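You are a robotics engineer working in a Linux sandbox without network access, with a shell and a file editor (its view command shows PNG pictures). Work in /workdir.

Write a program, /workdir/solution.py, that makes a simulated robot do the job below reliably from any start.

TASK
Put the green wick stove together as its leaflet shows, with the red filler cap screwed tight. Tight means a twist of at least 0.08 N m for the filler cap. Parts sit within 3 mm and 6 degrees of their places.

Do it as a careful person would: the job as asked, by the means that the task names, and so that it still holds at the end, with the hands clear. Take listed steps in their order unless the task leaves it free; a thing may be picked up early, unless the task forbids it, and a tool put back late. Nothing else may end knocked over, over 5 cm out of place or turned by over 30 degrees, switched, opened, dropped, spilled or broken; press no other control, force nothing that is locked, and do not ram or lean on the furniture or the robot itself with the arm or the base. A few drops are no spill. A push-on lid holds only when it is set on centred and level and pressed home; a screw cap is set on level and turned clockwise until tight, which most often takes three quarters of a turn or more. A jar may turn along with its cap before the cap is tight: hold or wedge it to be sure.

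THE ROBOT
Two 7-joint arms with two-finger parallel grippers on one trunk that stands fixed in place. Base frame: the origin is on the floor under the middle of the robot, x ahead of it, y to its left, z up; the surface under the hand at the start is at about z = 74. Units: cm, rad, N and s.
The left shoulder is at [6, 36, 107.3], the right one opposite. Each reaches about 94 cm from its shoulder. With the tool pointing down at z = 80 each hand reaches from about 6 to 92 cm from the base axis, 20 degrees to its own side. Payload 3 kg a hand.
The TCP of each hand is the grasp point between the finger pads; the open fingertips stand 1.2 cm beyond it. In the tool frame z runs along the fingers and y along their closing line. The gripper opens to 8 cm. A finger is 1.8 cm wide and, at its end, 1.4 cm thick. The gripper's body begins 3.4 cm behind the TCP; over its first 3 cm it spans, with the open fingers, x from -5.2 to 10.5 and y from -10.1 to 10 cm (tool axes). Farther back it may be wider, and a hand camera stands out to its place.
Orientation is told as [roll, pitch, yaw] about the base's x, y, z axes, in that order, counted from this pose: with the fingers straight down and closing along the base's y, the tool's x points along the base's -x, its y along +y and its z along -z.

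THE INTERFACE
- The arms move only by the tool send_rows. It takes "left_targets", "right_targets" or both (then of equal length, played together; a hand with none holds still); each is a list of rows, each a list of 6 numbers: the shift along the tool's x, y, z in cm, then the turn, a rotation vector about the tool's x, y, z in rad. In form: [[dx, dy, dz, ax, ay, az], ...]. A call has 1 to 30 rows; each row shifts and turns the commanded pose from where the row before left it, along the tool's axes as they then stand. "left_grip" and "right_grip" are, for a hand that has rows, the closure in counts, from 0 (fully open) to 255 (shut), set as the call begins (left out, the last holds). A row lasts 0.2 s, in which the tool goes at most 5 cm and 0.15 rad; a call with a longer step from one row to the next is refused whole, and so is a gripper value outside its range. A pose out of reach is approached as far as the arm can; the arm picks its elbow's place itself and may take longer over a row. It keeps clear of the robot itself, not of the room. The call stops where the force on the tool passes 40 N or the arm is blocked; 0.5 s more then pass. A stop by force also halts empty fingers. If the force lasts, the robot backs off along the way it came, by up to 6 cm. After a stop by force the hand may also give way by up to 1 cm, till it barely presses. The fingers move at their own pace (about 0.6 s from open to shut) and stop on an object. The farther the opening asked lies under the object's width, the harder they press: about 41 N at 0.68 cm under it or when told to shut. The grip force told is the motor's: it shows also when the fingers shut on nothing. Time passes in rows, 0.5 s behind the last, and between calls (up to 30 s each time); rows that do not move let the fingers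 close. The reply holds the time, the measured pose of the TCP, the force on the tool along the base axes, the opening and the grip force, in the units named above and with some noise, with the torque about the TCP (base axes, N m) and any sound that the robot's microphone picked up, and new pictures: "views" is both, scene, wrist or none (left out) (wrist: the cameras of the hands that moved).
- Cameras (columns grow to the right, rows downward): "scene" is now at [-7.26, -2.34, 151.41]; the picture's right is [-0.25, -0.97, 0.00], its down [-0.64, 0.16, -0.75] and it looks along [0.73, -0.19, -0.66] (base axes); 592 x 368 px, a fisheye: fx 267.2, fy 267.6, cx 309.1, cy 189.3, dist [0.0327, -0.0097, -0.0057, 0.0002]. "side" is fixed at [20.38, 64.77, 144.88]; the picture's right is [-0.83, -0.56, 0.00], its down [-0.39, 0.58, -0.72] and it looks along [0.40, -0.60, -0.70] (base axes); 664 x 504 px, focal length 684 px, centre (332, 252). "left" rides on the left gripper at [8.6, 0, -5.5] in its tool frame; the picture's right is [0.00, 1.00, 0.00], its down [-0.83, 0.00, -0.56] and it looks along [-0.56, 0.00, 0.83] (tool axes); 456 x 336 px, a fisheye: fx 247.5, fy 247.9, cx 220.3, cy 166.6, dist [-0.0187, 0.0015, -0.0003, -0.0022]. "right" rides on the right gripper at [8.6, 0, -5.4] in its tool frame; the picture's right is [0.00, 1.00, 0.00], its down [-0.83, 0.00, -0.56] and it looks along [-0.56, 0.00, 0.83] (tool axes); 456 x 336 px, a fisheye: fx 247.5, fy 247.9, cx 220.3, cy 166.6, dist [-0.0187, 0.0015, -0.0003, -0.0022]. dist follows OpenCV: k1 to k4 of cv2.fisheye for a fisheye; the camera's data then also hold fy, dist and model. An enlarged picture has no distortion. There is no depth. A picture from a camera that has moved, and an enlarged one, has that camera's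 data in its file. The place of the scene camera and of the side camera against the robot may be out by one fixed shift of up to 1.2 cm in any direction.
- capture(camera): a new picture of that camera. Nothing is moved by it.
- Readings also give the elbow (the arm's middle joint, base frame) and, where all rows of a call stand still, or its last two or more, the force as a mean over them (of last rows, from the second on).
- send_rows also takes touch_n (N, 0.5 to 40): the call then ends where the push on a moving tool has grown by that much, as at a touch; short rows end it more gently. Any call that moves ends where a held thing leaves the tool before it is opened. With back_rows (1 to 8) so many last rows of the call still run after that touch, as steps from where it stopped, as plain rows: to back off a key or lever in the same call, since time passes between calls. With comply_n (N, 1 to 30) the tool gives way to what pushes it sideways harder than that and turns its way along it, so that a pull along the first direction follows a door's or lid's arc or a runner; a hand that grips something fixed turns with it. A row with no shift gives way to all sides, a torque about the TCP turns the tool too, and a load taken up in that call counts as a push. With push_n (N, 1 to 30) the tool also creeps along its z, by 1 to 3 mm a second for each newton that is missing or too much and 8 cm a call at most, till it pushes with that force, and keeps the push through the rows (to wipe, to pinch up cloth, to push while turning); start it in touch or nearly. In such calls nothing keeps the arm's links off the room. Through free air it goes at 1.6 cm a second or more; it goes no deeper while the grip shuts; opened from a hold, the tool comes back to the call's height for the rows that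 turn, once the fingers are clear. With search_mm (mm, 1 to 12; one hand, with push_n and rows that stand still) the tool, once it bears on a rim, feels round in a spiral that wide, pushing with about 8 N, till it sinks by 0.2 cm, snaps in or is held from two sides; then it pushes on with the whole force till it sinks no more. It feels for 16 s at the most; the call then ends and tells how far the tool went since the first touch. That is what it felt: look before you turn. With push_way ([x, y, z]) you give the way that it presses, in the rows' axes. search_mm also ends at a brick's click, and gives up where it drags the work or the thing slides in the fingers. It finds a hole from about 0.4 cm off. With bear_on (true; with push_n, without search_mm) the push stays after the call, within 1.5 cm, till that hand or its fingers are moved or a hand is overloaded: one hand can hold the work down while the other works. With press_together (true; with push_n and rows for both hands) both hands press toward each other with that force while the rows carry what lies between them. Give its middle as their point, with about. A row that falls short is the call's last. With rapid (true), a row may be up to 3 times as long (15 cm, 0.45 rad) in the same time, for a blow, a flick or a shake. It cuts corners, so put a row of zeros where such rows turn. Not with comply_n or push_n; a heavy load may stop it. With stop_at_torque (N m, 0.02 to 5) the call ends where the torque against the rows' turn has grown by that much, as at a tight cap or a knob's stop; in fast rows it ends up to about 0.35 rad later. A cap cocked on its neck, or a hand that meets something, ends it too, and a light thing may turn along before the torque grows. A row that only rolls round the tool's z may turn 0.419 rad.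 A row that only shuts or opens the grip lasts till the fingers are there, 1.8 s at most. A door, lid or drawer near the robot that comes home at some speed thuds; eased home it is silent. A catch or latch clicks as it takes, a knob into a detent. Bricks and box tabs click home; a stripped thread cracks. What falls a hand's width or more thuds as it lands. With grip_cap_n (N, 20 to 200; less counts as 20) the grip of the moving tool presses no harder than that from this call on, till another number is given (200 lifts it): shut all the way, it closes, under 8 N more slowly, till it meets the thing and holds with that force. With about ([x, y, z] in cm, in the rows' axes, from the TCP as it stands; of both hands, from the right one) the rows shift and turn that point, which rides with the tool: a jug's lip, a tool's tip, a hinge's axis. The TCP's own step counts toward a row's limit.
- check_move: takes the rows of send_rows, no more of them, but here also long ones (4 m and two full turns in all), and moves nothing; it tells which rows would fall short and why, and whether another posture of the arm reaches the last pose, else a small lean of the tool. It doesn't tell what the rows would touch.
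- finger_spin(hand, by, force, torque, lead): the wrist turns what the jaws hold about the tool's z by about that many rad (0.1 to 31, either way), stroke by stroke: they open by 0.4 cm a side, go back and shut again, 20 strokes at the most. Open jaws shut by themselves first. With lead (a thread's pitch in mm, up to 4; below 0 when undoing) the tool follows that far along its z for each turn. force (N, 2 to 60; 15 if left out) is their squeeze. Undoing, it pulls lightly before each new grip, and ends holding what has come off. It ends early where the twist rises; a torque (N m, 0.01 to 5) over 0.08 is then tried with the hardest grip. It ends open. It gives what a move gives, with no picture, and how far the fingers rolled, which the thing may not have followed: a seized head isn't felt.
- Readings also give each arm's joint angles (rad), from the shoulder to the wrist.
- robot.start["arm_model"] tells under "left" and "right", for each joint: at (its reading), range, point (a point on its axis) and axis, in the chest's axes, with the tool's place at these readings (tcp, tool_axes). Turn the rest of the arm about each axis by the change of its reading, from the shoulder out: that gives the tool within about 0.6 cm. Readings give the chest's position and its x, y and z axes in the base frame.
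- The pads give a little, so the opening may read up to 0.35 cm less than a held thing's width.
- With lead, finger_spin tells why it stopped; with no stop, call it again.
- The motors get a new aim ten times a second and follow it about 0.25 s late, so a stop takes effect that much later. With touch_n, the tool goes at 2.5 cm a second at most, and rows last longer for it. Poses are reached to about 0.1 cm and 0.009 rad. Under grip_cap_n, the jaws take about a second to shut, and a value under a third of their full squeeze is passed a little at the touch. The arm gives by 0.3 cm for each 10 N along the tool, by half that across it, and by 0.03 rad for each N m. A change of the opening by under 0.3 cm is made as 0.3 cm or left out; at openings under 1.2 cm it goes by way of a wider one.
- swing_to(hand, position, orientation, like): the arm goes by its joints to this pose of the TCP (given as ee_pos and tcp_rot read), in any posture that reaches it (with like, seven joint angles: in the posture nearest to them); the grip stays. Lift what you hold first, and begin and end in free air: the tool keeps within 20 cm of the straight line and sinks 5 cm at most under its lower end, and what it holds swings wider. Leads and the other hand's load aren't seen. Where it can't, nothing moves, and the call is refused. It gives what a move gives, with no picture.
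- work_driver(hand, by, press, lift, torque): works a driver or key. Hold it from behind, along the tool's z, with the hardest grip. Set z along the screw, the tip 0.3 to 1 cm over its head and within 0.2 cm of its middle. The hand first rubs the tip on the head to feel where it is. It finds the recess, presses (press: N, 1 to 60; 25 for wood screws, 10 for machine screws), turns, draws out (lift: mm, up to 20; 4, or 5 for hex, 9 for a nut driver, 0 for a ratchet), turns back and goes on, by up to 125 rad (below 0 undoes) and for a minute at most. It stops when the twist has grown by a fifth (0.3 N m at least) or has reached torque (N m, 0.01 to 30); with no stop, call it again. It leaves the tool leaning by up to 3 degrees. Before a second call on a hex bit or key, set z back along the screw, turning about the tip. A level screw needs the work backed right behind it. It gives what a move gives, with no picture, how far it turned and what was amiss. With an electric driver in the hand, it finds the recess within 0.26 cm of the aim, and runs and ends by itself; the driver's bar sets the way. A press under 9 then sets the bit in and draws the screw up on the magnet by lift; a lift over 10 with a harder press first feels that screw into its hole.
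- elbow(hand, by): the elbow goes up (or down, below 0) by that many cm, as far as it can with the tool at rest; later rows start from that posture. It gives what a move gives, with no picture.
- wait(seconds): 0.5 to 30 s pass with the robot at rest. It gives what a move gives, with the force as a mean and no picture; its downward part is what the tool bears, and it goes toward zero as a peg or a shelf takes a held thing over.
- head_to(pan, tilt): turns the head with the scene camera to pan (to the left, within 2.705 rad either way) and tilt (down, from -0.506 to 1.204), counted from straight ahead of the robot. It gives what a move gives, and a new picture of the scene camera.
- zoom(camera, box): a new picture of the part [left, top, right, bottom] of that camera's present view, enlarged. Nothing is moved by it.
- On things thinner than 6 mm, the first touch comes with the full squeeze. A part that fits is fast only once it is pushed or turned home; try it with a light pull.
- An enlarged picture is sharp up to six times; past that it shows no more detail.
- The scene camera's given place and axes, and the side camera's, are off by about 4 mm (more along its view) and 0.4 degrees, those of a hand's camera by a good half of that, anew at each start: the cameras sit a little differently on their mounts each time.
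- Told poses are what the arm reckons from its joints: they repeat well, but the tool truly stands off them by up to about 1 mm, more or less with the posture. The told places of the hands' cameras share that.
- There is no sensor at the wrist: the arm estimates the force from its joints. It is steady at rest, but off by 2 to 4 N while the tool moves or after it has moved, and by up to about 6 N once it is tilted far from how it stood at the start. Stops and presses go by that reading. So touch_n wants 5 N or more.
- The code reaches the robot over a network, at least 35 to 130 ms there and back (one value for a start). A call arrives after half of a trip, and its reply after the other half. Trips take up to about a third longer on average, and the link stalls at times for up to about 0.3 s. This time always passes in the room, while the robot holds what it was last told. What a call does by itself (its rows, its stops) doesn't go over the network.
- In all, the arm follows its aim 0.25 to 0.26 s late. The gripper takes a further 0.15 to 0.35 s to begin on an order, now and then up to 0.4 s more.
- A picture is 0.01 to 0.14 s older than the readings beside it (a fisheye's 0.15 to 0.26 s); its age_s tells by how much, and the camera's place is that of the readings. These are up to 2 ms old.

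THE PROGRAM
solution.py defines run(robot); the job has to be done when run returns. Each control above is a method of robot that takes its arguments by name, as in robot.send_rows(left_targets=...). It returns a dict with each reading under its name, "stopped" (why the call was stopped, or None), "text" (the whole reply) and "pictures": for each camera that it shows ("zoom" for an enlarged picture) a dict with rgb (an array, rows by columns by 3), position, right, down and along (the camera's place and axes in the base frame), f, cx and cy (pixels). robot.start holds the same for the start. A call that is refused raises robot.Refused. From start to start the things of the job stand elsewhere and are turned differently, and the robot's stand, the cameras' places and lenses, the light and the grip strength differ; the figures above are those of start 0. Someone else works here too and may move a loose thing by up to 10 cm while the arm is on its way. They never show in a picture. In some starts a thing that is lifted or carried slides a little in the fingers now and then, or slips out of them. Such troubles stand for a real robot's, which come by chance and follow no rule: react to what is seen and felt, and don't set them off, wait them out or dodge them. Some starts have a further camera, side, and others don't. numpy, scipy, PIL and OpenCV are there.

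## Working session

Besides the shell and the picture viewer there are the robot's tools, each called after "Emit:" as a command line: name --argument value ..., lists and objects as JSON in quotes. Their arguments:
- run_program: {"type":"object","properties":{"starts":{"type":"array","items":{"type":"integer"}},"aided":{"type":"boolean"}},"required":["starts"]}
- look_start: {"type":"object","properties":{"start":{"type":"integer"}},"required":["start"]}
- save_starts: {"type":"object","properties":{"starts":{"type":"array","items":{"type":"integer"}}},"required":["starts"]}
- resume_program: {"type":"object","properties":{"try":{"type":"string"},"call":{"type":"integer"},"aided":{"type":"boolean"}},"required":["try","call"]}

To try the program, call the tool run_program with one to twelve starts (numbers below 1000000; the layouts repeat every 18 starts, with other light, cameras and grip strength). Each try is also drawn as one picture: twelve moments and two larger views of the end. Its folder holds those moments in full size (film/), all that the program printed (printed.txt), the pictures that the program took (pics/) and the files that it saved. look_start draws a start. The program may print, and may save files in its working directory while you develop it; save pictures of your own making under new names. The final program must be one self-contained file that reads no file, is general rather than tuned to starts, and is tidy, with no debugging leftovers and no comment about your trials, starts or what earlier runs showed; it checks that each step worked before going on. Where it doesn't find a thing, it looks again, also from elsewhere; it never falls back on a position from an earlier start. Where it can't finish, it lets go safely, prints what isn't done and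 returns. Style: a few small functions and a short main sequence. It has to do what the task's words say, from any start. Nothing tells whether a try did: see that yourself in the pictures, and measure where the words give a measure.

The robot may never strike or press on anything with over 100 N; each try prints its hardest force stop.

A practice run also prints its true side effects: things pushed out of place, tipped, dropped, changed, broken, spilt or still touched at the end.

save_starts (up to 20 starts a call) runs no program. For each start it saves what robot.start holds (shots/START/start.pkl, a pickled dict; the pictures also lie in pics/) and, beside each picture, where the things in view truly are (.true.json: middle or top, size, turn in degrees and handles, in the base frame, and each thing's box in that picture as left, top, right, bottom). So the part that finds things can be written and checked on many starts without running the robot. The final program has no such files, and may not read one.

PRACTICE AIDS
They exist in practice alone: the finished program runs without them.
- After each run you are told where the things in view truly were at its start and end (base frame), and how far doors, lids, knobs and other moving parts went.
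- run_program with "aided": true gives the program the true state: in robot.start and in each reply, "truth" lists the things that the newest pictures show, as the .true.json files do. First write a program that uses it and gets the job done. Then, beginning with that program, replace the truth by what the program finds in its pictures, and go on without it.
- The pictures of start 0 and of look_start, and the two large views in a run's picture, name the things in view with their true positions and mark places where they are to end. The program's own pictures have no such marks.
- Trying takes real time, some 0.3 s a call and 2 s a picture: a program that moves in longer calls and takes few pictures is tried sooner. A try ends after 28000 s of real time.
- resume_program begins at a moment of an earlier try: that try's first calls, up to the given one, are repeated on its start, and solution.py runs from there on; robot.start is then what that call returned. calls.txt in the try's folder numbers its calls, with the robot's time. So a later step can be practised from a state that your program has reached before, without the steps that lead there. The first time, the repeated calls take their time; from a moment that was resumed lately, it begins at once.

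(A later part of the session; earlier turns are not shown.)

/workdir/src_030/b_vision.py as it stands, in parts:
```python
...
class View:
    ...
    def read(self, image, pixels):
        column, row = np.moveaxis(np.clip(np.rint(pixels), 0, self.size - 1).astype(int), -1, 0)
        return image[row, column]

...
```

```bash
cd /workdir; cat src/b_vision.py src/e_find.py
```

```text
# ---------------------------------------------------------------- vision

def ramp(values, low, high):
    return np.clip((values - low) / (high - low), 0, 1)


def blur(image, width):
    return cv2.GaussianBlur(image, (0, 0), width)


class View:
    """An enlarged picture: its camera's pose, what may screen a thing in it, and the share of it that should show."""

    def __init__(self, picture, pose, target, tint=(0, 0)):
        self.pose, self.f, self.tint = pose, picture["f"], tint
        self.centre = np.array([picture["cx"], picture["cy"]])
        self.image = blur(picture["rgb"].astype(np.float32), 0.8) + 12
        self.size = np.array(self.image.shape[1::-1])
        self.detail = self.scale(target)
        self.screens, self.share = [], 0.75
        self.maps = {}

    @property
    def eye(self):
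        return self.pose[:3, 3]

    def project(self, points):
        local = (points - self.eye) @ self.pose[:3, :3]
        return self.f * local[..., :2] / np.maximum(local[..., 2:], 0.1) + self.centre

    def scale(self, point):
        """Pixels to a cm at a point."""
        return self.f / max((point - self.eye) @ self.pose[:3, 2], 1.0)

    def covers(self, pixels):
        return ((pixels > 2) & (pixels < self.size - 3)).all(-1)

    def read(self, image, pixels):
        column, row = np.moveaxis(np.clip(np.rint(pixels), 0, self.size - 1).astype(int), -1, 0)
        return image[row, column]

    def tones(self):
        """Red and blue against green, and brightness against the picture's own, as logarithms."""
        red, green, blue = np.moveaxis(np.log(blur(self.image, np.clip(0.05 * self.detail, 0.5, 2))), -1, 0)
        return red - green - self.tint[0], blue - green - self.tint[1], green - np.median(green)

    def colour(self, name):
        """How much each pixel looks like a material."""
        warm, cool, light = self.tones()
        plain = ramp(np.abs(warm - 0.03) + np.abs(cool + 0.04), 0.3, 0.14)
        if name == "holes":
            dot = 0.08 * self.detail
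            smooth = np.log(blur(self.image[..., 1], dot))
            xx, xy, yy = (cv2.Sobel(smooth, -1, 2 - k, k, scale=dot ** 2) for k in range(3))
            dots = ramp(np.sqrt(np.abs(xx * yy - xy * xy)), 0.015, 0.06)
            return ramp(blur(dots, 4 * dot), 0.1, 0.5) * ramp(cool, -0.6, -0.4)
        if name == "rod":
            wide, narrow = (cv2.morphologyEx(plain, cv2.MORPH_OPEN, np.ones((int(width * self.detail) | 1,) * 2))
                            for width in (2.5, 0.5))
            return np.maximum(0.3 * plain, narrow - wide)
        return {"red": ramp(warm, 0.5, 0.7), "green": ramp(-warm, 0.15, 0.3) * ramp(-cool, 0.08, 0.2),
                "brass": ramp(-cool, 0.55, 0.75),
                "blue": np.maximum(ramp(cool, 0.15, 0.35), 0.6 * ramp(cool, -0.1, 0.02) * ramp(-light, 0.4, 0.7)),
                "dark": plain * ramp(-light, 0.3, 0.55), "paper": plain * ramp(light, -0.1, 0.15),
                "wood": ramp(warm, 0.03, 0.13) * ramp(-cool, 0.12, 0.24)}[name]

    def grain(self, width):
        """The direction of the edges near each pixel, as a vector at twice their normal's angle."""
        across, down = (cv2.Sobel(self.image, -1, *way, scale=0.125) / self.image for way in ((1, 0), (0, 1)))
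        field = np.dstack([(across ** 2 - down ** 2).sum(-1), 2 * (across * down).sum(-1)])
        field /= (across ** 2 + down ** 2).sum(-1, keepdims=True) + 0.025 ** 2
        return blur(field, width) * (1 + 0.6 * width)

    def nearest_edge(self, pixels, normals, reach):
        """How far along each normal the nearest clear edge lies, in pixels, and how clear it is."""
        offsets = np.arange(-np.ceil(reach) - 2, np.ceil(reach) + 2.1, 0.5)
        probes = (pixels[:, None] + offsets[:, None] * normals[:, None]).astype(np.float32)
        aside = (normals[:, None, ::-1] * [0.75, -0.75]).astype(np.float32)
        one, two = (cv2.remap(self.image, probes + shift, None, cv2.INTER_LINEAR, borderMode=cv2.BORDER_REPLICATE)
                    for shift in (aside, -aside))
        step = norm((one + two)[:, 2:] - (one + two)[:, :-2], axis=-1) / 2
        contrast = np.maximum(step - norm(one - two, axis=-1)[:, 1:-1], 0) / one[:, 1:-1].mean(-1)
        clear = np.tanh(contrast[:, 1:-1] / 0.04)
        before, here, after, offsets = step[:, :-2], step[:, 1:-1], step[:, 2:], offsets[2:-2]
        merit = (here > before) * (here >= after) * clear * np.exp(-(offsets / reach) ** 2)
        peak = np.arange(len(pixels)), merit.argmax(1)
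        vertex = (before - after)[peak] / ((before - 2 * here + after)[peak] - 1e-9) / 4
        return offsets[peak[1]] + np.clip(vertex, -0.5, 0.5), clear[peak] * (merit[peak] > 0)

    def map(self, make, *args):
        if (make, args) not in self.maps:
            self.maps[make, args] = make(self, *args)
        return self.maps[make, args]


def edges(shape, pose, view, stride=1, screens=()):
    """The shape's edges in a view: points in its own frame, pixels, normals, and which of them show."""
    eye = apply(inv(pose), view.eye[None])
    points, tangents = shape.outline(eye, stride)
    world = apply(pose, points)
    pixels = view.project(world)
    along = unit(view.project(apply(pose, points + 0.01 * tangents)) - pixels)
    shown = ~shape.hides(points, eye)
    sight = spaced(view.eye, world.mean(0), 2.0) if screens else None
    for other, place in screens:
        if norm(sight - apply(place, other.middle[None]), axis=1).min() < other.radius + shape.radius:
            shown &= ~other.hides(apply(inv(place), world), apply(inv(place), view.eye[None]))
    return points, pixels, along[..., ::-1] * [1, -1], shown


def filled(shape, poses, views):
    """How much of the shape's area has its colour, for each pose."""
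    cloud = apply(poses, shape.sample)
    total = count = 0
    for view in views:
        pixels = view.project(cloud)
        inside = view.covers(pixels)
        total += (view.read(view.map(View.colour, shape.colour), pixels) * inside).sum(-1)
        count += inside.sum(-1)
    return total / np.maximum(count, 30)


def likeness(shape, poses, views, slack, screened=False):
    """How well the run of the edges agrees with each pose, to within a slack in cm."""
    total = count = 0
    stride = len(shape.wires) // 150 + 1
    for view in views:
        _, pixels, normals, shown = edges(shape, poses, view, stride, view.screens if screened else ())
        grain = view.read(view.map(View.grain, max(round(slack * view.detail), 1)), pixels)
        x, y = normals[..., 0], normals[..., 1]
        inside = shown & view.covers(pixels)
        total += (np.tanh(grain[..., 0] * (x * x - y * y) + grain[..., 1] * 2 * x * y) * inside).sum(-1)
        count += inside.sum(-1)
    return total / np.maximum(count, 0.7 * shown.sum(-1) + 1)


def exposed(shape, pose, views):
    """The share of the shape's edges that other things leave open to view."""
    return np.mean([edges(shape, pose, view, 2, view.screens)[3].sum() / (edges(shape, pose, view, 2)[3].sum() + 1)
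                    for view in views])


def refine(shape, views, place, doubt, reaches=(0.25, 0.18, 0.12, 0.08, 0.06, 0.05)):
    """Fits the unknowns of place(unknowns, view) to the edges; gives them and the share of edges that agree."""
    doubt = np.array(doubt, float)
    unknowns = np.zeros(len(doubt))
    for reach in reaches:
        slopes, misses, clearness, widths = [], [], [], []
        for view in views:
            poses = place(unknowns + 1e-4 * np.eye(len(doubt) + 1, len(doubt), -1), view)
            points, pixels, normals, shown = edges(shape, poses[0], view, 1, view.screens)
            shown &= view.covers(pixels)
            if shown.any():
                width = max(reach * view.scale(apply(poses[0], points[shown]).mean(0)), 1.5)
                miss, clear = view.nearest_edge(pixels[shown], normals[shown], width)
                moved = view.project(apply(poses[1:], points[shown])) - pixels[shown]
                slopes.append((moved * normals[shown]).sum(-1).T / 1e-4)
                misses.append(miss), clearness.append(clear), widths.append(np.full(len(miss), width))
        if sum(map(len, misses)) < 20:
            return unknowns, 0.0
        slope, miss, clear, width = map(np.concatenate, (slopes, misses, clearness, widths))
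        change = np.zeros(len(doubt))
        for tight in (1.0, 0.5, 0.35):
            weight = 0.3 * clear / (1 + ((miss - slope @ change) / (tight * width)) ** 2)
            change = np.linalg.solve(slope.T * weight @ slope + np.diag(doubt ** -2),
                                     slope.T @ (weight * miss) - unknowns / doubt ** 2)
        unknowns += change
    return unknowns, float(np.mean(clear * np.exp(-((miss - slope @ change) / width) ** 2)))


def settle(shape, views, pose, doubt):
    """Gives (merit, pose) for the pose near a given one that fits the edges best."""
    change, agreed = refine(shape, views, lambda unknowns, view: nudge(pose, unknowns, shape.middle), doubt)
    pose = nudge(pose, change, shape.middle)
    coloured = min(0.4 + 3 * filled(shape, pose, views), 1)
    in_sight = min(exposed(shape, pose, views) / views[-1].share, 1) ** 2
    return coloured * in_sight * (agreed + likeness(shape, pose, views, 0.1, True)) / 2, pose


def merit_of(fit):
    return fit[0]


def distinct(shape, poses, scores, count):
    """The best poses that are not near copies of one another."""
    marks = apply(poses, shape.middle + np.outer([-4, 4], UP)).reshape(-1, 6)
    scores, chosen = scores.copy(), []
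    while len(chosen) < count and scores.max(initial=-np.inf) > -np.inf:
        chosen.append(scores.argmax())
        scores[norm(marks - marks[chosen[-1]], axis=1) < 2.0] = -np.inf
    return poses[chosen]


def in_batches(function, items, size):
    return np.concatenate([function(items[k:k + size]) for k in range(0, len(items), size)])


def search(shape, views, poses, doubt, count=4):
    """Improves the likeliest of many guesses; gives (merit, pose) for the best."""
    def merit(poses, slack):
        return likeness(shape, poses, views, slack) + 0.5 * filled(shape, poses, views)

    poses = poses[np.argsort(-in_batches(lambda batch: filled(shape, batch, views), poses, 2000))[:2500]]
    poses = distinct(shape, poses, in_batches(lambda batch: merit(batch, 0.4), poses, 300), 3 * count)
    for slack in (0.4, 0.3, 0.2, 0.15, 0.1):
        changes = DICE.normal(size=(len(poses), 60, 6)) * np.minimum(doubt, [1, 1, 1, 0.2, 0.2, 0.2]) * slack * 1.3
        changes[:, 0] = 0
        brood = nudge(poses[:, None], changes, shape.middle)
        scores = merit(brood, slack)
        poses = distinct(shape, brood[np.arange(len(poses)), scores.argmax(1)], scores.max(1), max(len(poses) - 2, count))
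    fits = [settle(shape, views, pose, doubt) for pose in poses]
    return max(fits, key=merit_of)


def refit(shape, views, pose, guesses, doubt, slides=()):
    """Gives (merit, pose) for the fit at a believed pose, unless a guess or a slide along its axis is clearly better."""
    near = max(settle(shape, views, pose, doubt), search(shape, views, pose[None], np.multiply(doubt, 0.6), 1), key=merit_of)
    others = [settle(shape, views, pose @ lift(slide), doubt) for slide in slides]
    far = max([search(shape, views, guesses.reshape(-1, 4, 4), doubt, 3), *others], key=merit_of)
    apart = norm(apply(near[1], shape.sample) - apply(far[1], shape.sample), axis=1).max()
    return far if far[0] > near[0] + 0.08 * min(apart / 0.6, 1) else near


# ---------------------------------------------------------------- finding things

SURVEY_ORDER = ("heat shield", *LEGS, "outer chimney", "inner chimney", "burner ring", "pan support", "filler cap")


def calibrate(bench, camera, views, doubt):
    """Learns a camera's mount and colour cast from views of the base; gives the base's pose."""
    def place(unknowns, view):
        seen = view.pose @ inv(frame(unknowns[:, 6:9], unknowns[:, 9:])) @ inv(view.pose)
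        return seen @ nudge(base, unknowns[:, :6], BASE.middle)

    base = bench.poses["base"]
    fits = [refine(BASE, views, place, doubt, np.geomspace(reach, 0.05, 14)) for reach in (0.6, 1.0, 1.8)]
    unknowns, agreed = max(fits, key=lambda fit: fit[1])
    if agreed < 0.6:
        raise Trouble(f"the {camera.name} camera's views of the base don't agree")
    base = nudge(base, unknowns[:6], BASE.middle)
    camera.error = camera.error @ frame(unknowns[6:9], unknowns[9:])
    wood = apply(base, around(np.radians(np.r_[35:145, 215:325]), 11.5))
    tones = [[view.read(tone, view.project(wood)) for tone in view.tones()[:2]] for view in views]
    tones = np.concatenate(tones, axis=1)
    camera.tint = camera.tint + np.median(tones[:, tones[0] > np.median(tones[0])], axis=1) - [0.22, -0.33]
    return base


def neck_side(pose, views):
    """Of the three turns of the base at which its sockets fit, the one at which the neck does."""
    options = pose @ spin(THIRDS)
    mouths = apply(options, NECK + around(ROUND, 0.6) + 6 * UP)
    green = sum(view.read(view.map(View.colour, "green"), view.project(mouths)).mean(-1) for view in views)
    return options[green.argmin()]


def glimpse_base(bench, near, pan):
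    """The base's pose in a close view of the head camera, and that view."""
    views = bench.head_views([place_of(near) + BASE.middle], 15, pan)
    merit, pose = search(BASE, views, bench.guesses("base", place_of(near), (3, 3), 0.6), LEVEL)
    if merit < 0.5:
        raise Trouble("the base is not in view")
    return neck_side(pose, views), views[0]


def find_base(bench, pan):
    """Finds the base with the head camera, then fixes its pose and all three cameras' mounts from close by."""
    middle = around(np.array(pan), 58.0) + BOARD_TOP * UP
    rough = search(BASE, bench.head_views([middle], 55, pan), bench.guesses("base", middle, (36, 40), 2.0), LEVEL)[1]
    bench.poses["base"] = glimpse_base(bench, rough, pan)[0]
    for arm in bench.arms[::-1]:
        views = bench.views_of(arm, "base", (9.0, 15.0, 9.0), 3.0)
        guesses = frame(grid((0, 0, 0), (3, 3, 0), 0.5)) @ bench.poses["base"]
        bench.poses["base"] = neck_side(search(BASE, views, guesses, LEVEL)[1], views)
        bench.poses["base"] = calibrate(bench, arm.camera, views, (*LEVEL, 0.25, 0.25, 0.4, 0.005, 0.005, 0.005))
    seen, view = glimpse_base(bench, bench.poses["base"], 0.0)
    shift = inv(view.pose) @ frame(place_of(bench.poses["base"]) - place_of(seen)) @ view.pose
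    bench.head.error, view.pose = bench.head.error @ shift, view.pose @ shift
    calibrate(bench, bench.head, [view], (1e-4,) * 6 + (0.8, 0.8, 0.8, 0.005, 0.005, 0.005))


def track_base(bench, arm, viewpoints=0):
    """Follows the base, which slides when it is pushed, from here or from new viewpoints; gives how far it has gone."""
    believed, earlier = bench.poses["base"], []
    if viewpoints:
        earlier = bench.views_of(arm, "base", [9.0] * (viewpoints - 1))
        bench.visit(arm, "base", earlier)
    for span, step, turns in ((1, 0.33, np.arange(-0.1, 0.11, 0.05)), (12, 1.0, np.arange(-0.9, 0.91, 0.15))):
        views = [*earlier, bench.look(arm, "base", margin=span + 1, share=0.1)]
        guesses = frame(grid((0, 0, 0), (span, span, 0), step))[:, None] @ believed @ spin(turns)
        merit, pose = refit(BASE, views, believed, guesses, (0.3, 0.3, 0.005, 0.001, 0.001, 0.03))
        if merit > 0.52:
            bench.shift_base(pose)
            break
    return norm(place_of(bench.poses["base"]) - place_of(believed))


def spot(bench, name, views, guesses, doubt=(1, 1, 0.3, 0.1, 0.1, 0.3), least=0.45):
    """Notes where a thing is if one of the guesses leads to it; tells whether one did."""
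    if len(guesses):
        for view in views:
            view.screens = bench.bodies(but=(name,))
        merit, pose = search(shape_of(name), views, guesses, doubt)
        if merit > least:
            bench.poses[name] = pose
            return True
    return False


def spot_leg(bench, name, views):
    """Notes where a leg stands: in its hole of the rack, or else somewhere on the board."""
    board, upright = bench.poses["board"], (0.3, 0.3, 0.1, 0.01, 0.01, 0.01)
    if not spot(bench, name, views, board @ frame(grid(RACK_HOLES[LEGS.index(name)], (0.6, 0.6, 0), 0.3)), upright, 0.3):
        spot(bench, name, views, board @ frame(grid((0, 0, 0), (12, 43, 0), 0.5)), upright, 0.55)


def survey(bench):
    """Notes where the board, the leaflet and the loose parts are, as the head camera shows them."""
    middle = place_of(bench.poses["base"])
    tiles = bench.head_views([middle + (2, y, 2) for y in (-44, -15, 14, 38)], 23)
    under_base = frame(grid((0, 0, 0), (10, 10, 0), 1.0)) @ bench.poses["base"]
    if "board" not in bench.poses and not spot(bench, "board", tiles, under_base, LEVEL, 0.0):
        raise Trouble("the parts board is not in view")
    beyond = middle + (30, 12, 0)
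    spot(bench, "leaflet", bench.head_views([beyond + 12 * UP], 42), bench.guesses("leaflet", beyond, (14, 24), 1.5), LEVEL)
    loose = [name for name in SURVEY_ORDER if name not in bench.mounted]
    for name in loose:
        bench.poses.pop(name, None)
    for name in loose:
        if name in LEGS:
            spot_leg(bench, name, tiles)
        else:
            spot(bench, name, tiles, bench.guesses(name, middle + (0, -5, 0), (24, 54), 1.0))


def sweep(bench, name):
    """Looks for a part from above with the hand cameras, along the whole board and beside it."""
    for y, x in [(y, x) for y in (-45, -20, 15, 38) for x in (-12, 12)]:
        point = place_of(bench.poses["base"]) + (x, y, 0)
        arm = bench.nearest_arm(point)
        poses = frame(grid(point + 30 * UP, (12, 12, 0), 6))[:, None] @ spin(ROUND[::2]) @ DOWN
        aim = (poses @ arm.mount @ lift(42.0))[..., :2, 3]
        cost = bench.cost(arm, poses, 8.0, 0.0) + 0.2 * norm(aim - point[:2], axis=-1)
        if np.isfinite(cost.min()):
            bench.travel(arm, poses.reshape(-1, 4, 4)[cost.argmin()])
            bench.link.call("wait", seconds=0.5)
            view = arm.camera.enlarge(arm.pose @ arm.mount, point[None], 19)
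            if spot(bench, name, [view], bench.guesses(name, point, (16, 16), 0.8), least=0.5 if name in LEGS else 0.62):
                yield


def right_way_up(name, pose, views):
    """The outer chimney's ends differ only in the first row of holes, which is whole at its top."""
    if PARTS[name].shape is not OUTER or tilt_of(pose) < 0.8:
        return pose
    flipped = pose @ lift(9.2) @ pitch(np.pi)
    if tilt_of(flipped) < 0.8:
        return flipped

    def holes(pose):
        total = 0
        for view in views:
            eye = apply(inv(pose), view.eye[None])[0]
            arc = around(np.arctan2(eye[1], eye[0]) + np.linspace(-0.7, 0.7, 60), 2.75)
            band = arc + np.outer([8.68, 8.74, 8.8], UP)[:, None]
            total += np.log(view.read(view.image, view.project(apply(pose, band)))[..., 1]).std(-1).mean()
        return total
    return max(pose, flipped, key=holes)


def fit_nearby(bench, name, views):
    """Gives (merit, pose) for a part about where it is believed to be: as it was, askew, or fallen over."""
    shape, believed = shape_of(name), bench.poses[name]
    slides = np.arange(0.4 if tilt_of(believed) < 0.3 else -2.8, 3.1, 0.4)
    fit = refit(shape, views, believed, frame(grid((0, 0, 0), (1.2, 1.2, 0.4), 0.4)) @ believed, SNUG, slides)
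    if fit[0] < 0.75 or tilt_of(fit[1]) > 0.1:
        askew = nudge(believed, DICE.normal(size=(2400, 6)) * [1, 1, 1, 0.2, 0.2, 0.2], shape.middle)
        for guesses in (askew, bench.guesses(name, bench.middle(name), (1.5, 1.5), 0.5)):
            if len(guesses):
                fit = max(fit, search(shape, views, guesses, LOOSE), key=merit_of)
    return fit


def inspect(bench, name, earlier=()):
    """Fits a part in two close views, and in two more if there is doubt; gives the views if it is there."""
    shape, believed = shape_of(name), bench.poses[name]
    arm = bench.nearest_arm(bench.middle(name))
    on_stove = norm((bench.middle(name) - bench.middle("base"))[:2]) < BASE.radius
    if shape is SUPPORT:
        track_base(bench, arm, viewpoints=3)
    views = bench.views_of(arm, name, earlier=earlier)
    if on_stove and shape is not SUPPORT:
        track_base(bench, arm)
    merit, pose = fit_nearby(bench, name, views)
    strayed = cKDTree(apply(believed, shape.cloud)).query(apply(pose, shape.cloud))[0].max() > 2
    least = SURE[shape] - 0.08 * (tilt_of(pose) > 0.8 or on_stove and not strayed)
    sure = merit > least and bench.headroom(name, pose) > -0.6
    if not earlier and merit > 0.45 and (strayed or not sure):
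        bench.poses[name] = pose
        return inspect(bench, name, views[:1])
    if not sure:
        return None
    bench.note(name, right_way_up(name, pose, views))
    return views


def whereabouts(bench, name):
    """Tries one idea after another of where a part is: as noted, near there, on the board, in its seat, or elsewhere."""
    if name in bench.poses:
        yield
        for span in (14, 20):
            middle = bench.middle(name)
            arm = bench.nearest_arm(middle)
            bench.visit(arm, name, distance=span + 2)
            if spot(bench, name, [bench.look(arm, name, margin=span)], bench.guesses(name, middle, (span, span), 0.7)):
                yield
    survey(bench)
    if name in bench.poses:
        yield
    for seat in bench.free_seats(name):
        bench.poses[name] = seat
        yield
    del bench.poses[name]
    yield from sweep(bench, name)


def locate(bench, name):
    """Finds a part exactly; gives the views that show it."""
    for _ in whereabouts(bench, name):
        views = inspect(bench, name)
        if views:
            return views
    bench.poses.pop(name, None)
    raise Trouble(f"the {name} is nowhere to be seen")
```

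```bash
cd /workdir; cat > solution.py <<'EOF'
import numpy as np, cv2
from scipy.spatial.transform import Rotation
def run(robot):
    r = robot.start
    print(r['right_ee_pos'], r['right_tcp_rot'], r['right_force'], r['right_opening'])
    R = Rotation.from_euler('xyz', r['right_tcp_rot']).as_matrix() @ np.diag([-1., 1, -1])
    d = R.T @ np.array([0.035, -0.3, 0])
    for k in range(6):
        r = robot.send_rows(right_targets=[[*d, 0, 0, 0]] * 4, touch_n=20, views='wrist')
        print(k, r['right_ee_pos'], r['right_force'], r['right_moment'], r['stopped'], [(t['centre'], t['tilt']) for t in r.get('truth', []) if t['name'] == 'inner chimney'])
EOF
```

```text
(no output)
```

Emit:
resume_program --try "034_start2" --call 307 --aided true

```text
start 2: the program ran to its end; ended at 520 s after 6 calls; force stops 0; side effects: ks inner is still touched; picture: runs/035_start2/film.png
truly, at the start (base frame, cm): stove base middle [52.6, 5.9, 79.3], turned -90.0 degrees; burner ring middle [48.2, 22.5, 76.1], turned -90.0 degrees; inner chimney middle [51.4, -35.6, 79.1], turned 45.0 degrees; outer chimney middle [50.4, -10.7, 79.5], turned -164.0 degrees; heat shield middle [55.4, -23.7, 80.1], turned 89.0 degrees; stove leg middle [44.5, -20.0, 82.5], turned -90.0 degrees; stove leg middle [44.5, -25.8, 82.5], turned -90.0 degrees; stove leg middle [44.5, -31.6, 82.5], turned -90.0 degrees; pan support middle [53.7, 39.4, 76.1], turned -90.0 degrees; filler cap middle [42.6, 37.2, 75.7], turned -180.0 degrees; stove leaflet middle [80.1, 17.3, 87.3], turned -89.0 degrees; stove parts board middle [52.6, 5.9, 75.8], turned -90.0 degrees; sieve disc middle [64.5, -48.5, 75.0], turned -90.0 degrees; pulp bag middle [78.5, -48.5, 77.2], turned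 -90.0 degrees
truly, at the end (base frame, cm): stove base middle [52.6, 5.9, 79.3], turned -90.0 degrees; burner ring middle [52.7, 5.9, 83.3], turned -81.0 degrees; inner chimney middle [49.4, -32.7, 76.8], turned 8.0 degrees; outer chimney middle [60.8, -6.3, 79.5], turned -98.0 degrees; heat shield middle [47.0, 23.0, 80.1], turned 121.0 degrees; stove leg middle [44.5, -20.0, 82.5], turned -90.0 degrees; stove leg middle [44.5, -25.8, 82.5], turned -90.0 degrees; stove leg middle [44.5, -31.6, 82.5], turned -90.0 degrees; pan support middle [53.7, 39.4, 76.1], turned -90.0 degrees; filler cap middle [42.6, 37.2, 75.7], turned -180.0 degrees; sieve disc middle [64.5, -48.5, 75.0], turned -90.0 degrees; stove parts board middle [52.6, 5.9, 75.8], turned -90.0 degrees; pulp bag middle [78.5, -48.5, 77.2], turned -90.0 degrees; drip pan middle [66.9, -63.5, 75.0], turned -90.0 degrees
[48.56, -19.99, 77.7] [-0.002, -0.398, -3.026] [1.3, -0.1, 1.7] 0.0
0 [48.67, -21.18, 77.74] [1.6, 0.6, 1.7] [0.11, 0.1, 0.01] None [([48.9, -27.4, 76.8], 90)]
1 [48.85, -22.23, 77.93] [1.9, 4.4, 6.1] [-0.07, 0.19, -0.03] None [([49.0, -28.1, 76.8], 90)]
2 [49.03, -23.52, 77.88] [1.9, 4.9, 7.8] [-0.08, 0.07, 0.08] None [([49.1, -29.3, 76.8], 90)]
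3 [49.15, -24.69, 77.94] [1.0, 4.7, 8.8] [-0.25, -0.02, 0.11] None [([49.2, -30.5, 76.8], 90)]
4 [49.33, -25.88, 77.96] [2.2, 6.4, 10.2] [-0.19, 0.18, -0.08] None [([49.3, -31.6, 76.8], 90)]
5 [49.48, -26.99, 77.99] [2.7, 7.0, 11.0] [-0.27, 0.09, -0.06] None [([49.4, -32.7, 76.8], 90)]
```

```bash
cd /workdir; cp solution_030.py solution.py; ls runs | tail -3
```

```text
034_start2
034_start9
035_start2
```

```bash
cd /workdir; grep -vE "inspect|is_seated" runs/034_start14/log.txt | tail -42 | cut -c1-220; ls runs/034_start14/o | tail -40 | tr '\n' ' '
```

```text
[310 515s] plan inner chimney right spot grip [0.61 0.   7.85] 60.0 pick [ 41.49 -25.56  77.41] lean 31 heading 97 wound 0.6 place [ 55.53 -40.36  77.41] lean 30 heading -0 wound -0.7
[316 527s]   #65 confirm inner chimney 0.87 [ 41.93 -29.15  76.81] tilt 89.8 err [-0.07  0.15  0.01] true tilt 90
[318 531s]    stop send_rows stopped in row 13 (right hand): TOUCH [[-0.1, -0.8, 1.2]]
[318 531s] TROUBLE the hand touched something on its way to the inner chimney
[321 535s] recover
[332 548s] plan inner chimney right spot grip [ 0.61 -0.    7.85] 60.0 pick [ 41.48 -25.57  77.46] lean 30 heading 97 wound 0.6 place [ 55.53 -40.36  77.41] lean 30 heading -0 wound -0.7
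[338 560s]   #69 confirm inner chimney 0.87 [ 41.94 -29.12  76.83] tilt 89.5 err [-0.06  0.18  0.03] true tilt 90
[340 564s]    stop send_rows stopped in row 14 (right hand): TOUCH [[0.6, 1.0, 1.2]]
[340 564s] TROUBLE the hand touched something on its way to the inner chimney
[343 568s] recover
[354 581s] plan inner chimney right spot grip [0.61 0.   7.85] 60.0 pick [ 41.51 -25.55  77.47] lean 30 heading 97 wound 0.6 place [ 55.53 -40.36  77.41] lean 30 heading -0 wound -0.7
[360 594s]   #73 confirm inner chimney 0.86 [ 41.91 -29.13  76.81] tilt 89.6 err [-0.09  0.17  0.01] true tilt 90
[364 599s]   #74 confirm inner chimney 0.88 [ 41.94 -29.13  76.83] tilt 90.0 err [-0.06  0.17  0.03] true tilt 90
[368 604s]   #75 examine inner chimney 0.78 [ 41.9  -29.26  81.37] tilt 90.1 err [-0.1   0.14 -0.03] true tilt 90
[368 604s] examine foot in tool [6.63 0.02 4.47] axis [-0.87  0.   -0.49] opening 3.85
[373 613s]   #76 examine inner chimney 0.76 [ 51.84 -40.39  79.46] tilt 84.1 err [-0.06  0.11 -0.04] true tilt 83
[373 613s] examine foot in tool [6.34 0.03 5.2 ] axis [-0.81 -0.   -0.58] opening 3.85
[375 617s]    stop send_rows stopped in row 10 (right hand): TOUCH [[0.5, 0.1, 2.4]]
[378 621s] let_go
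[387 630s] plan inner chimney right spot grip [ 0.  -0.   6.5] 45.0 pick [ 54.18 -40.3   76.83] lean 45 heading 0 wound -0.7 place [ 51.24 -39.62  81.4 ] lean 45 heading 90 wound 0.9
[392 640s]   #80 confirm inner chimney 0.85 [ 51.95 -40.34  76.83] tilt 90.3 err [-0.05  0.06 -0.07] true tilt 90
[396 646s]   #81 confirm inner chimney 0.82 [ 51.91 -40.33  76.89] tilt 88.6 err [-0.09  0.07 -0.01] true tilt 90
[400 650s]   #82 examine inner chimney 0.86 [ 51.96 -40.31  81.36] tilt 90.8 err [-0.04  0.09 -0.04] true tilt 90
[400 650s] examine foot in tool [4.66 0.09 4.56] axis [-0.72 -0.   -0.69] opening 3.85
[405 658s]   #83 examine inner chimney 0.84 [ 51.39 -39.49  82.31] tilt 1.3 err [-0.01  0.21  0.11] true tilt 1
[405 658s] examine foot in tool [4.51 0.07 4.5 ] axis [-0.73 -0.02 -0.68] opening 3.85
[407 662s]    stop send_rows stopped in row 10 (right hand): TOUCH [[0.6, -0.7, -0.1]]
[410 667s] let_go
[419 676s] plan inner chimney right final grip [0.  0.  6.5] 0.0 pick [ 51.17 -39.58  81.41] lean 0 heading 46 wound 0.1 place [45.61 -3.89 89.  ] lean 0 heading 90 wound 0.1
[424 683s]   #85 confirm inner chimney 0.91 [ 51.2  -39.54  79.13] tilt 0.5 err [-0.    0.16  0.03] true tilt 0
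[428 689s]   #86 confirm inner chimney 0.91 [ 51.21 -39.57  79.15] tilt 0.7 err [0.01 0.13 0.05] true tilt 0
[432 694s]   #87 examine inner chimney 0.90 [ 51.12 -39.52  83.66] tilt 0.6 err [0.02 0.08 0.06] true tilt 0
[432 694s] examine foot in tool [-0.04  0.04  6.39] axis [ 0.01  0.   -1.  ] opening 4.0
[437 701s]   #88 examine inner chimney 0.84 [45.58 -3.77 91.7 ] tilt 0.2 err [-0.02  0.13 -0.  ] true tilt 1
[437 701s] examine foot in tool [-0.12  0.    6.38] axis [ 0.01  0.   -1.  ] opening 4.0
[439 702s]   #89 track_base stove base 0.80 [45.62 -3.84 79.3 ] tilt 0.2 err [-0.08  0.16 -0.  ] true tilt 0
[442 708s]    stop send_rows stopped in row 16 (right hand): TOUCH [[-0.3, -0.7, 1.9]]
[444 710s]   #90 examine inner chimney 0.82 [45.67 -3.83 86.84] tilt 1.1 err [-0.03  0.17  0.04] true tilt 1
[444 710s] examine foot in tool [-0.27  0.    6.36] axis [ 0.03  0.   -1.  ] opening 4.0
[447 714s] let_go
[460 733s]   #91 track_base stove base 0.87 [45.74 -3.97 79.3 ] tilt 0.2 err [ 0.04  0.03 -0.  ] true tilt 0
[463 742s] END ['burner ring', 'inner chimney'] 131cpu
073.pkl 073_confirm.jpg 074.pkl 074_confirm.jpg 075.pkl 075_examine.jpg 076.pkl 076_examine.jpg 077.pkl 077_inspect.jpg 078.pkl 078_inspect.jpg 079.pkl 079_inspect.jpg 080.pkl 080_confirm.jpg 081.pkl 081_confirm.jpg 082.pkl 082_examine.jpg 083.pkl 083_examine.jpg 084.pkl 084_inspect.jpg 085.pkl 085_confirm.jpg 086.pkl 086_confirm.jpg 087.pkl 087_examine.jpg 088.pkl 088_examine.jpg 089.pkl 089_track_base.jpg 090.pkl 090_examine.jpg 091.pkl 091_track_base.jpg 092.pkl 092_inspect.jpg 
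```

```bash
cd /workdir; for d in runs/0{1,2,3}*; do f=$d/log.txt; [ -f $f ] || continue; python - "$f" <<'EOF'
import sys,re
L=open(sys.argv[1]).read().split('\n')
plan=None
for i,l in enumerate(L):
    if '] plan ' in l: plan=l
    if 'TROUBLE' in l and ('left the tool' in l and 'test' not in l or 'not in the fingers' in l):
        ex=sum('examine foot' in x for x in L[L.index(plan):i])
        nxt=[x for x in L[i:] if ' inspect ' in x or 'is_seated' in x][:12]
        seat=[x for x in nxt if 'is_seated' in x][:1]
        tt=re.findall(r'true tilt (\d+)',nxt[0]) if nxt else ''
        print(sys.argv[1][5:-8], '|', ' '.join(plan.split()[3:7]), '| examined',ex,'|', l.split('TROUBLE')[1][-60:].replace('the commanded pose is now the measured one','').strip()[:40], '| tilt',tt, seat[0].split('is_seated')[1][-28:] if seat else '', '| END', L[-2].count(',')+1)
EOF
done; for d in runs/029* runs/030*; do echo $d $(cat $d/printed.txt | tr '\n' ' ' | cut -c1-400); done
```

```text
015_start2 | inner chimney right final | examined 0 | the inner chimney is not in the fingers  | tilt ['0'] False [ -2.17 -17.59   4.7 ] | END 2
015_start2 | inner chimney right final | examined 0 | the inner chimney is not in the fingers  | tilt ['0'] False [ -2.26 -15.77   0.47] | END 2
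015_start2 | inner chimney right final | examined 0 | the inner chimney is not in the fingers  | tilt ['0'] False [ -1.29 -16.67   1.55] | END 2
015_start2 | inner chimney right final | examined 0 | the inner chimney is not in the fingers  | tilt   | END 2
015_start3 | outer chimney right final | examined 1 | ng left the tool; | tilt ['0'] False [ -1.62 -37.64   0.13] | END 4
016_start14 | pan support left final | examined 0 | ng left the tool; | tilt ['0'] rt False [-0.97 27.25 -0.12] | END 8
017_start0 | heat shield right final | examined 0 | ng left the tool; | tilt ['0'] False [  9.88 -28.24   0.  ] | END 9
017_start4 | inner chimney left final | examined 0 | ng left the tool; | tilt ['0'] ey False [-7.76 18.81 -0.02] | END 7
017_start9 | outer chimney right final | examined 1 | ng left the tool; | tilt ['90']  | END 3
017_start9 | outer chimney right spot | examined 0 | ng left the tool; | tilt ['90']  | END 3
017_start9 | outer chimney left final | examined 1 | ng left the tool; | tilt   | END 3
018_start5 | second leg right final | examined 0 | ng left the tool; | tilt ['0'] False [ -8.07 -31.67  -0.04] | END 9
019_start4 | second leg right final | examined 0 | the second leg is not in the fingers as  | tilt ['0'] False [ -8.11 -31.95   0.11] | END 9
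020_start14 | second leg right spot | examined 0 | the second leg is not in the fingers as  | tilt ['90'] False [ 10.24 -27.71   0.64] | END 7
020_start14 | second leg right spot | examined 0 | the second leg is not in the fingers as  | tilt ['90'] False [ 10.22 -27.63   0.64] | END 7
020_start14 | second leg right spot | examined 0 | the second leg is not in the fingers as  | tilt ['90'] False [ 10.25 -27.21   0.64] | END 7
020_start14 | second leg right spot | examined 0 | the second leg is not in the fingers as  | tilt ['90'] False [ 10.22 -27.08   0.65] | END 7
020_start14 | second leg right spot | examined 0 | the second leg is not in the fingers as  | tilt ['90'] False [ 10.21 -26.32   0.64] | END 7
020_start14 | second leg right spot | examined 0 | the second leg is not in the fingers as  | tilt ['90'] False [ 10.24 -26.26   0.64] | END 7
020_start14 | second leg right spot | examined 0 | the second leg is not in the fingers as  | tilt ['90'] False [ 10.23 -25.56   0.64] | END 7
020_start16 | second leg right spot | examined 0 | the second leg is not in the fingers as  | tilt ['103'] False [ -7.05 -30.69   3.45] | END 6
020_start16 | second leg right spot | examined 0 | ng left the tool; | tilt ['103'] False [ -7.07 -30.53   3.47] | END 6
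020_start16 | second leg right spot | examined 0 | the second leg is not in the fingers as  | tilt ['103'] False [ -6.98 -30.6    3.65] | END 6
020_start16 | second leg right spot | examined 0 | the second leg is not in the fingers as  | tilt ['103'] False [ -7.01 -30.65   3.47] | END 6
020_start16 | second leg right spot | examined 0 | the second leg is not in the fingers as  | tilt ['103'] False [ -7.04 -30.7    3.6 ] | END 6
020_start16 | second leg right spot | examined 0 | the second leg is not in the fingers as  | tilt ['103'] False [ -7.03 -30.73   3.45] | END 6
020_start16 | second leg right spot | examined 0 | the second leg is not in the fingers as  | tilt ['103'] False [ -7.01 -30.79   3.46] | END 6
020_start16 | second leg right spot | examined 0 | the second leg is not in the fingers as  | tilt ['103'] False [ -7.   -30.79   3.39] | END 6
020_start16 | second leg right spot | examined 0 | the second leg is not in the fingers as  | tilt ['103'] False [ -7.   -30.84   3.62] | END 6
020_start16 | second leg right spot | examined 0 | the second leg is not in the fingers as  | tilt ['103'] False [ -7.02 -30.79   3.47] | END 6
020_start16 | second leg right spot | examined 0 | the second leg is not in the fingers as  | tilt ['103'] False [ -6.96 -30.87   3.46] | END 6
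020_start16 | second leg right spot | examined 0 | the second leg is not in the fingers as  | tilt ['103'] False [ -6.97 -30.89   3.42] | END 6
020_start16 | second leg right spot | examined 0 | the second leg is not in the fingers as  | tilt   | END 6
020_start9 | second leg right spot | examined 0 | the second leg is not in the fingers as  | tilt ['103'] False [ -6.   -32.16   3.64] | END 9
020_start9 | second leg right spot | examined 0 | the second leg is not in the fingers as  | tilt ['103'] False [ -5.99 -32.06   3.61] | END 9
025_start14 | second leg right final | examined 0 | the second leg is not in the fingers as  | tilt ['0'] False [ -7.88 -31.83   0.03] | END 9
026_start16 | burner ring left final | examined 2 | the burner ring is not in the fingers as | tilt ['0']  | END 1
026_start3 | third leg right spot | examined 1 | ng left the tool; | tilt ['90'] False [-20.7  -44.16  -0.3 ] | END 7
027_start29 | heat shield right final | examined 0 | ng left the tool; | tilt ['0'] False [  4.23 -27.64   0.09] | END 9
028_start28 | pan support left final | examined 0 | ng left the tool; | tilt [] rt False [-0.14 36.11  0.11] | END 9
033_start0 | inner chimney right spot | examined 1 | ng left the tool; | tilt ['91'] False [  4.44 -34.91   1.89] | END 9
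034_start9 | inner chimney right spot | examined 1 | ng left the tool; | tilt ['99']  | END 1
runs/029_start36 The stove is assembled.
runs/029_start37 Trouble: the second leg is not in the fingers as it should be. The stove is assembled.
runs/029_start38 The stove is assembled.
runs/029_start39 The stove is assembled.
runs/029_start40 Trouble: the left hand did not get there: stopped in row 5 (left hand): the held thing left the tool; the commanded pose is now the measured one. Trouble: the left hand did not get there: stopped in row 11 (left hand): the held thing left the tool; the commanded pose is now the measured one. Trouble: the pan support is not in the fingers as it should be. The stove is assembled.
runs/029_start41 Trouble: the heat shield is no longer where it was. The stove is assembled.
runs/029_start42 The stove is assembled.
runs/029_start43 Trouble: the right hand did not get there: stopped in row 4 (right hand): the held thing left the tool; the commanded pose is now the measured one. Trouble: the right hand did not get there: stopped in row 6 (right hand): the held thing left the tool; the commanded pose is now the measured one. The stove is assembled.
runs/029_start44 The stove is assembled.
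runs/030_start45 The stove is assembled.
runs/030_start46 The stove is assembled.
runs/030_start47 Trouble: the filler cap is no longer where it was. The stove is assembled.
runs/030_start48 Trouble: the left hand did not get there: stopped in row 5 (left hand): the held thing left the tool; the commanded pose is now the measured one. Trouble: the left hand did not get there: stopped in row 5 (left hand): the held thing left the tool; the commanded pose is now the measured one. The stove is assembled.
runs/030_start49 Trouble: the right hand did not get there: stopped in row 4 (right hand): the held thing left the tool; the commanded pose is now the measured one. Trouble: there is no way to take the inner chimney. Trouble: there is no way to take the inner chimney. Trouble: there is no way to take the inner chimney. Trouble: there is no way to take the inner chimney. Trouble: there is no way to take the inner c
runs/030_start50 The stove is assembled.
runs/030_start51 The stove is assembled.
runs/030_start52 Trouble: the burner ring is no longer where it was. The stove is assembled.
runs/030_start53 The stove is assembled.
```

```bash
cd /workdir; cat off.py; echo ----; cat ed.py; echo ----; cat t31.py | head -40; echo ----; cat ov.py; echo; cat sm.py
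```

```text
import sys,glob,time,pickle,numpy as np,cv2
from vw import load,sheet
np.set_printoptions(precision=2,suppress=True,linewidth=200)
for f in sorted(glob.glob('/workdir/src/[ab]_*.py')): exec(compile(open(f).read(),f,'exec'))
STARTS=[1,4,5,6,7,8,9,10,11,13,16,17]
SH={'stove base':BASE,'filler cap':CAP,'burner ring':RING,'inner chimney':INNER,'outer chimney':OUTER,'heat shield':SHIELD,'stove leg':LEG,'pan support':SUPPORT}
def campose(z):
    T=np.eye(4); U,_,V=np.linalg.svd(np.array([z['right'],z['down'],z['along']]).T); T[:3,:3]=U@V; T[:3,3]=z['position']; return T
def mk(z,P=None):
    v=View(z,campose(z),np.zeros(3)); v.rgb=z['rgb']; v.z=z
    if P is None:
        d=v.pose[:3,:3]@np.r_[(v.size/2-v.centre)/v.f,1]; P=v.eye+d*(77-v.eye[2])/d[2]
    v.detail=v.scale(np.array(P)); return v
def show(v,items,k=1):
    im=cv2.resize(v.rgb,None,fx=k,fy=k,interpolation=cv2.INTER_CUBIC)
    for it in items:
        _,px,_,sh=edges(it[0],it[1],v,1,v.screens)
        for u in px[sh]:
            x,y=np.round((u+.5)*k-.5).astype(int)
            if 0<=x<im.shape[1] and 0<=y<im.shape[0]: im[y:y+1+(k>1),x:x+1+(k>1)]=it[2] if len(it)>2 else (255,0,255)
    return im
def tpose(t):
    s=SH[t['name']]; c=np.array(t['centre'],float); y=np.radians(t['yaw'])
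    if t['name']=='stove base': return frame([c[0],c[1],74.9],UP*(y+np.pi/2))
    if t['name']=='pan support':
        R=spin(y+np.pi/2); w=apply(R,s.cloud); m=(w.max(0)+w.min(0))/2
        return frame(c-R[:3,:3]@np.array([.9,0,1.2]))@R
    if t['tilt']>60: return frame(c)@spin(y+np.pi/2)@pitch(np.pi/2)@frame(-s.middle)
    return frame(c-s.middle)
def alltruth(L):
    T={}
    for z in L:
        for t in z['truth'] or []:
            k=t['name']+(str(round(t['centre'][1])) if t['name']=='stove leg' else '')
            T.setdefault(k,t)
    return T
def rests(shape):
    o=[np.eye(4)]
    if shape is SUPPORT: o=[spin(a) for a in np.radians(np.arange(0,120,12))]
    if shape is BASE: o=[spin(a) for a in np.radians(np.arange(0,360,10))]
    if shape in (INNER,OUTER,SHIELD,CAP): o+=[spin(a)@pitch(np.pi/2) for a in np.radians(np.arange(0,360 if shape in(INNER,CAP) else 180,15))]
    o=np.array(o)@frame(-shape.middle)
    return lift(-apply(o,shape.cloud)[...,2].min(-1))@o
def guesses(shape,lo,hi,board,step=.8):
    g=np.stack(np.meshgrid(spaced(lo[0],hi[0],step),spaced(lo[1],hi[1],step),[TABLE]),-1).reshape(-1,3)
    g[:,2]+=.9*(np.abs(apply(inv(board),g)[:,:2])<[12.25,43]).all(1)
    return (frame(g)[:,None]@rests(shape)).reshape(-1,4,4)
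def err(pose,t):
    s=SH[t['name']]; c=apply(pose,s.middle[None])[0]
    if s is SUPPORT: c=apply(pose,np.array([[.9,0,1.2]]))[0]; c=min((apply(pose@spin(a),np.array([[.9,0,1.2]]))[0] for a in THIRDS),key=lambda c:norm(c-t['centre']))
    return c-t['centre'],np.degrees(tilt_of(pose))-t['tilt']
def calib(V,B,doubt=(.2,.2,.2,.005,.005,.005)):
    def place(x,v): return v.pose@inv(frame(x[:,6:9],x[:,9:]))@inv(v.pose)@nudge(B,x[:,:6],BASE.middle)
    x,q=refine(BASE,V,place,[2,2,.03,.002,.002,.2,*doubt],(.5,.35,.25,.18,.12,.08,.06,.05))
    return nudge(B,x[:6],BASE.middle),frame(x[6:9],x[9:]),q,x
def calibrated(s):
    L=load(f'010_start{s}'); T=alltruth(L); B=tpose(T['stove base']); D={}; info=[]
    for h in ('left','right'):
        V=[mk(z,B[:3,3]+5*UP) for z in L if z['cam']==h and z['tag']=='stove base']
        B2,D[h],q,x=calib(V,B); info.append((h,q,x,V,B2))
    def view(z,P):
        v=mk(z,P); v.pose=v.pose@D[z['cam']]; return v
    return L,T,B,view,info,D
----
def sub(f, a, b, n=1):
    f = '/workdir/src/' + {'a':'a_geometry','b':'b_vision','c':'c_robot','d':'d_bench','e':'e_find','f':'f_work','z':'z_dev'}[f] + '.py'
    s = open(f).read(); assert s.count(a) >= 1, (f, a); assert n == 0 or s.count(a) == 1, ('many', f, a); open(f, 'w').write(s.replace(a, b))
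----
from mc import *
b=mkbench(13); n='inner chimney'; upto(b,n)
b.poses[n]=frame((50.9,-36.6,76.9))@spin(np.radians(91))@pitch(np.pi/2)@frame(-INNER.middle)
arm=b.arms[1]; axis=b.poses[n][:3,2]; L=np.arange(0,17,1.5)
for way in around(np.arctan2(axis[1], axis[0]) + ROUND[::6]):
    sh=np.outer(L,way); t=time.time(); tools,c=behind(b,arm,n,way); t1=time.time()
    p=np.maximum.accumulate(b.cost(arm, frame(sh)[:, None] @ tools, 0.0, 10.0, but=(n,))); t2=time.time()
    print(way,'start',c[[0,10,39]],'\n  pass',np.maximum(c,p).min(1),'\n  slide',slides(b,arm,n,sh),round(t1-t,1),round(t2-t1,1),round(time.time()-t2,1))
----
import sys,glob,cv2,numpy as np
d=sys.argv[1]; ims=[]
for n in sys.argv[2:]:
    f=glob.glob(f'/workdir/runs/{d}/o/{int(n):03d}_*.jpg')[0]; im=cv2.imread(f)
    for k in range(0,im.shape[1],456):
        t=im[:,k:k+456].copy(); cv2.putText(t,f.split('/')[-1][:-4],(3,14),0,.5,(0,255,255),1); ims.append(t)
c=min(4,len(ims)); ims+=[0*ims[0]]*(-len(ims)%c)
W=np.vstack([np.hstack(ims[k:k+c]) for k in range(0,len(ims),c)])
if len(ims)>4: W=cv2.resize(W,None,fx=.8,fy=.8,interpolation=cv2.INTER_AREA)
cv2.imwrite('/tmp/a.png',W)

# short summary of run logs
import sys,glob,re
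for d in sorted(glob.glob(f'/workdir/runs/{sys.argv[1]}*/log.txt')):
    L=open(d).read().split('\n'); print('==',d.split('/')[-2])
    for l in L:
        if re.search(r'TROUBLE|CRASH|END|sound|passed its limit|blocked|Error|left the tool|slid|slip',l) or (len(sys.argv)>2 and re.search(sys.argv[2],l)): print('  ',l[:190])
```

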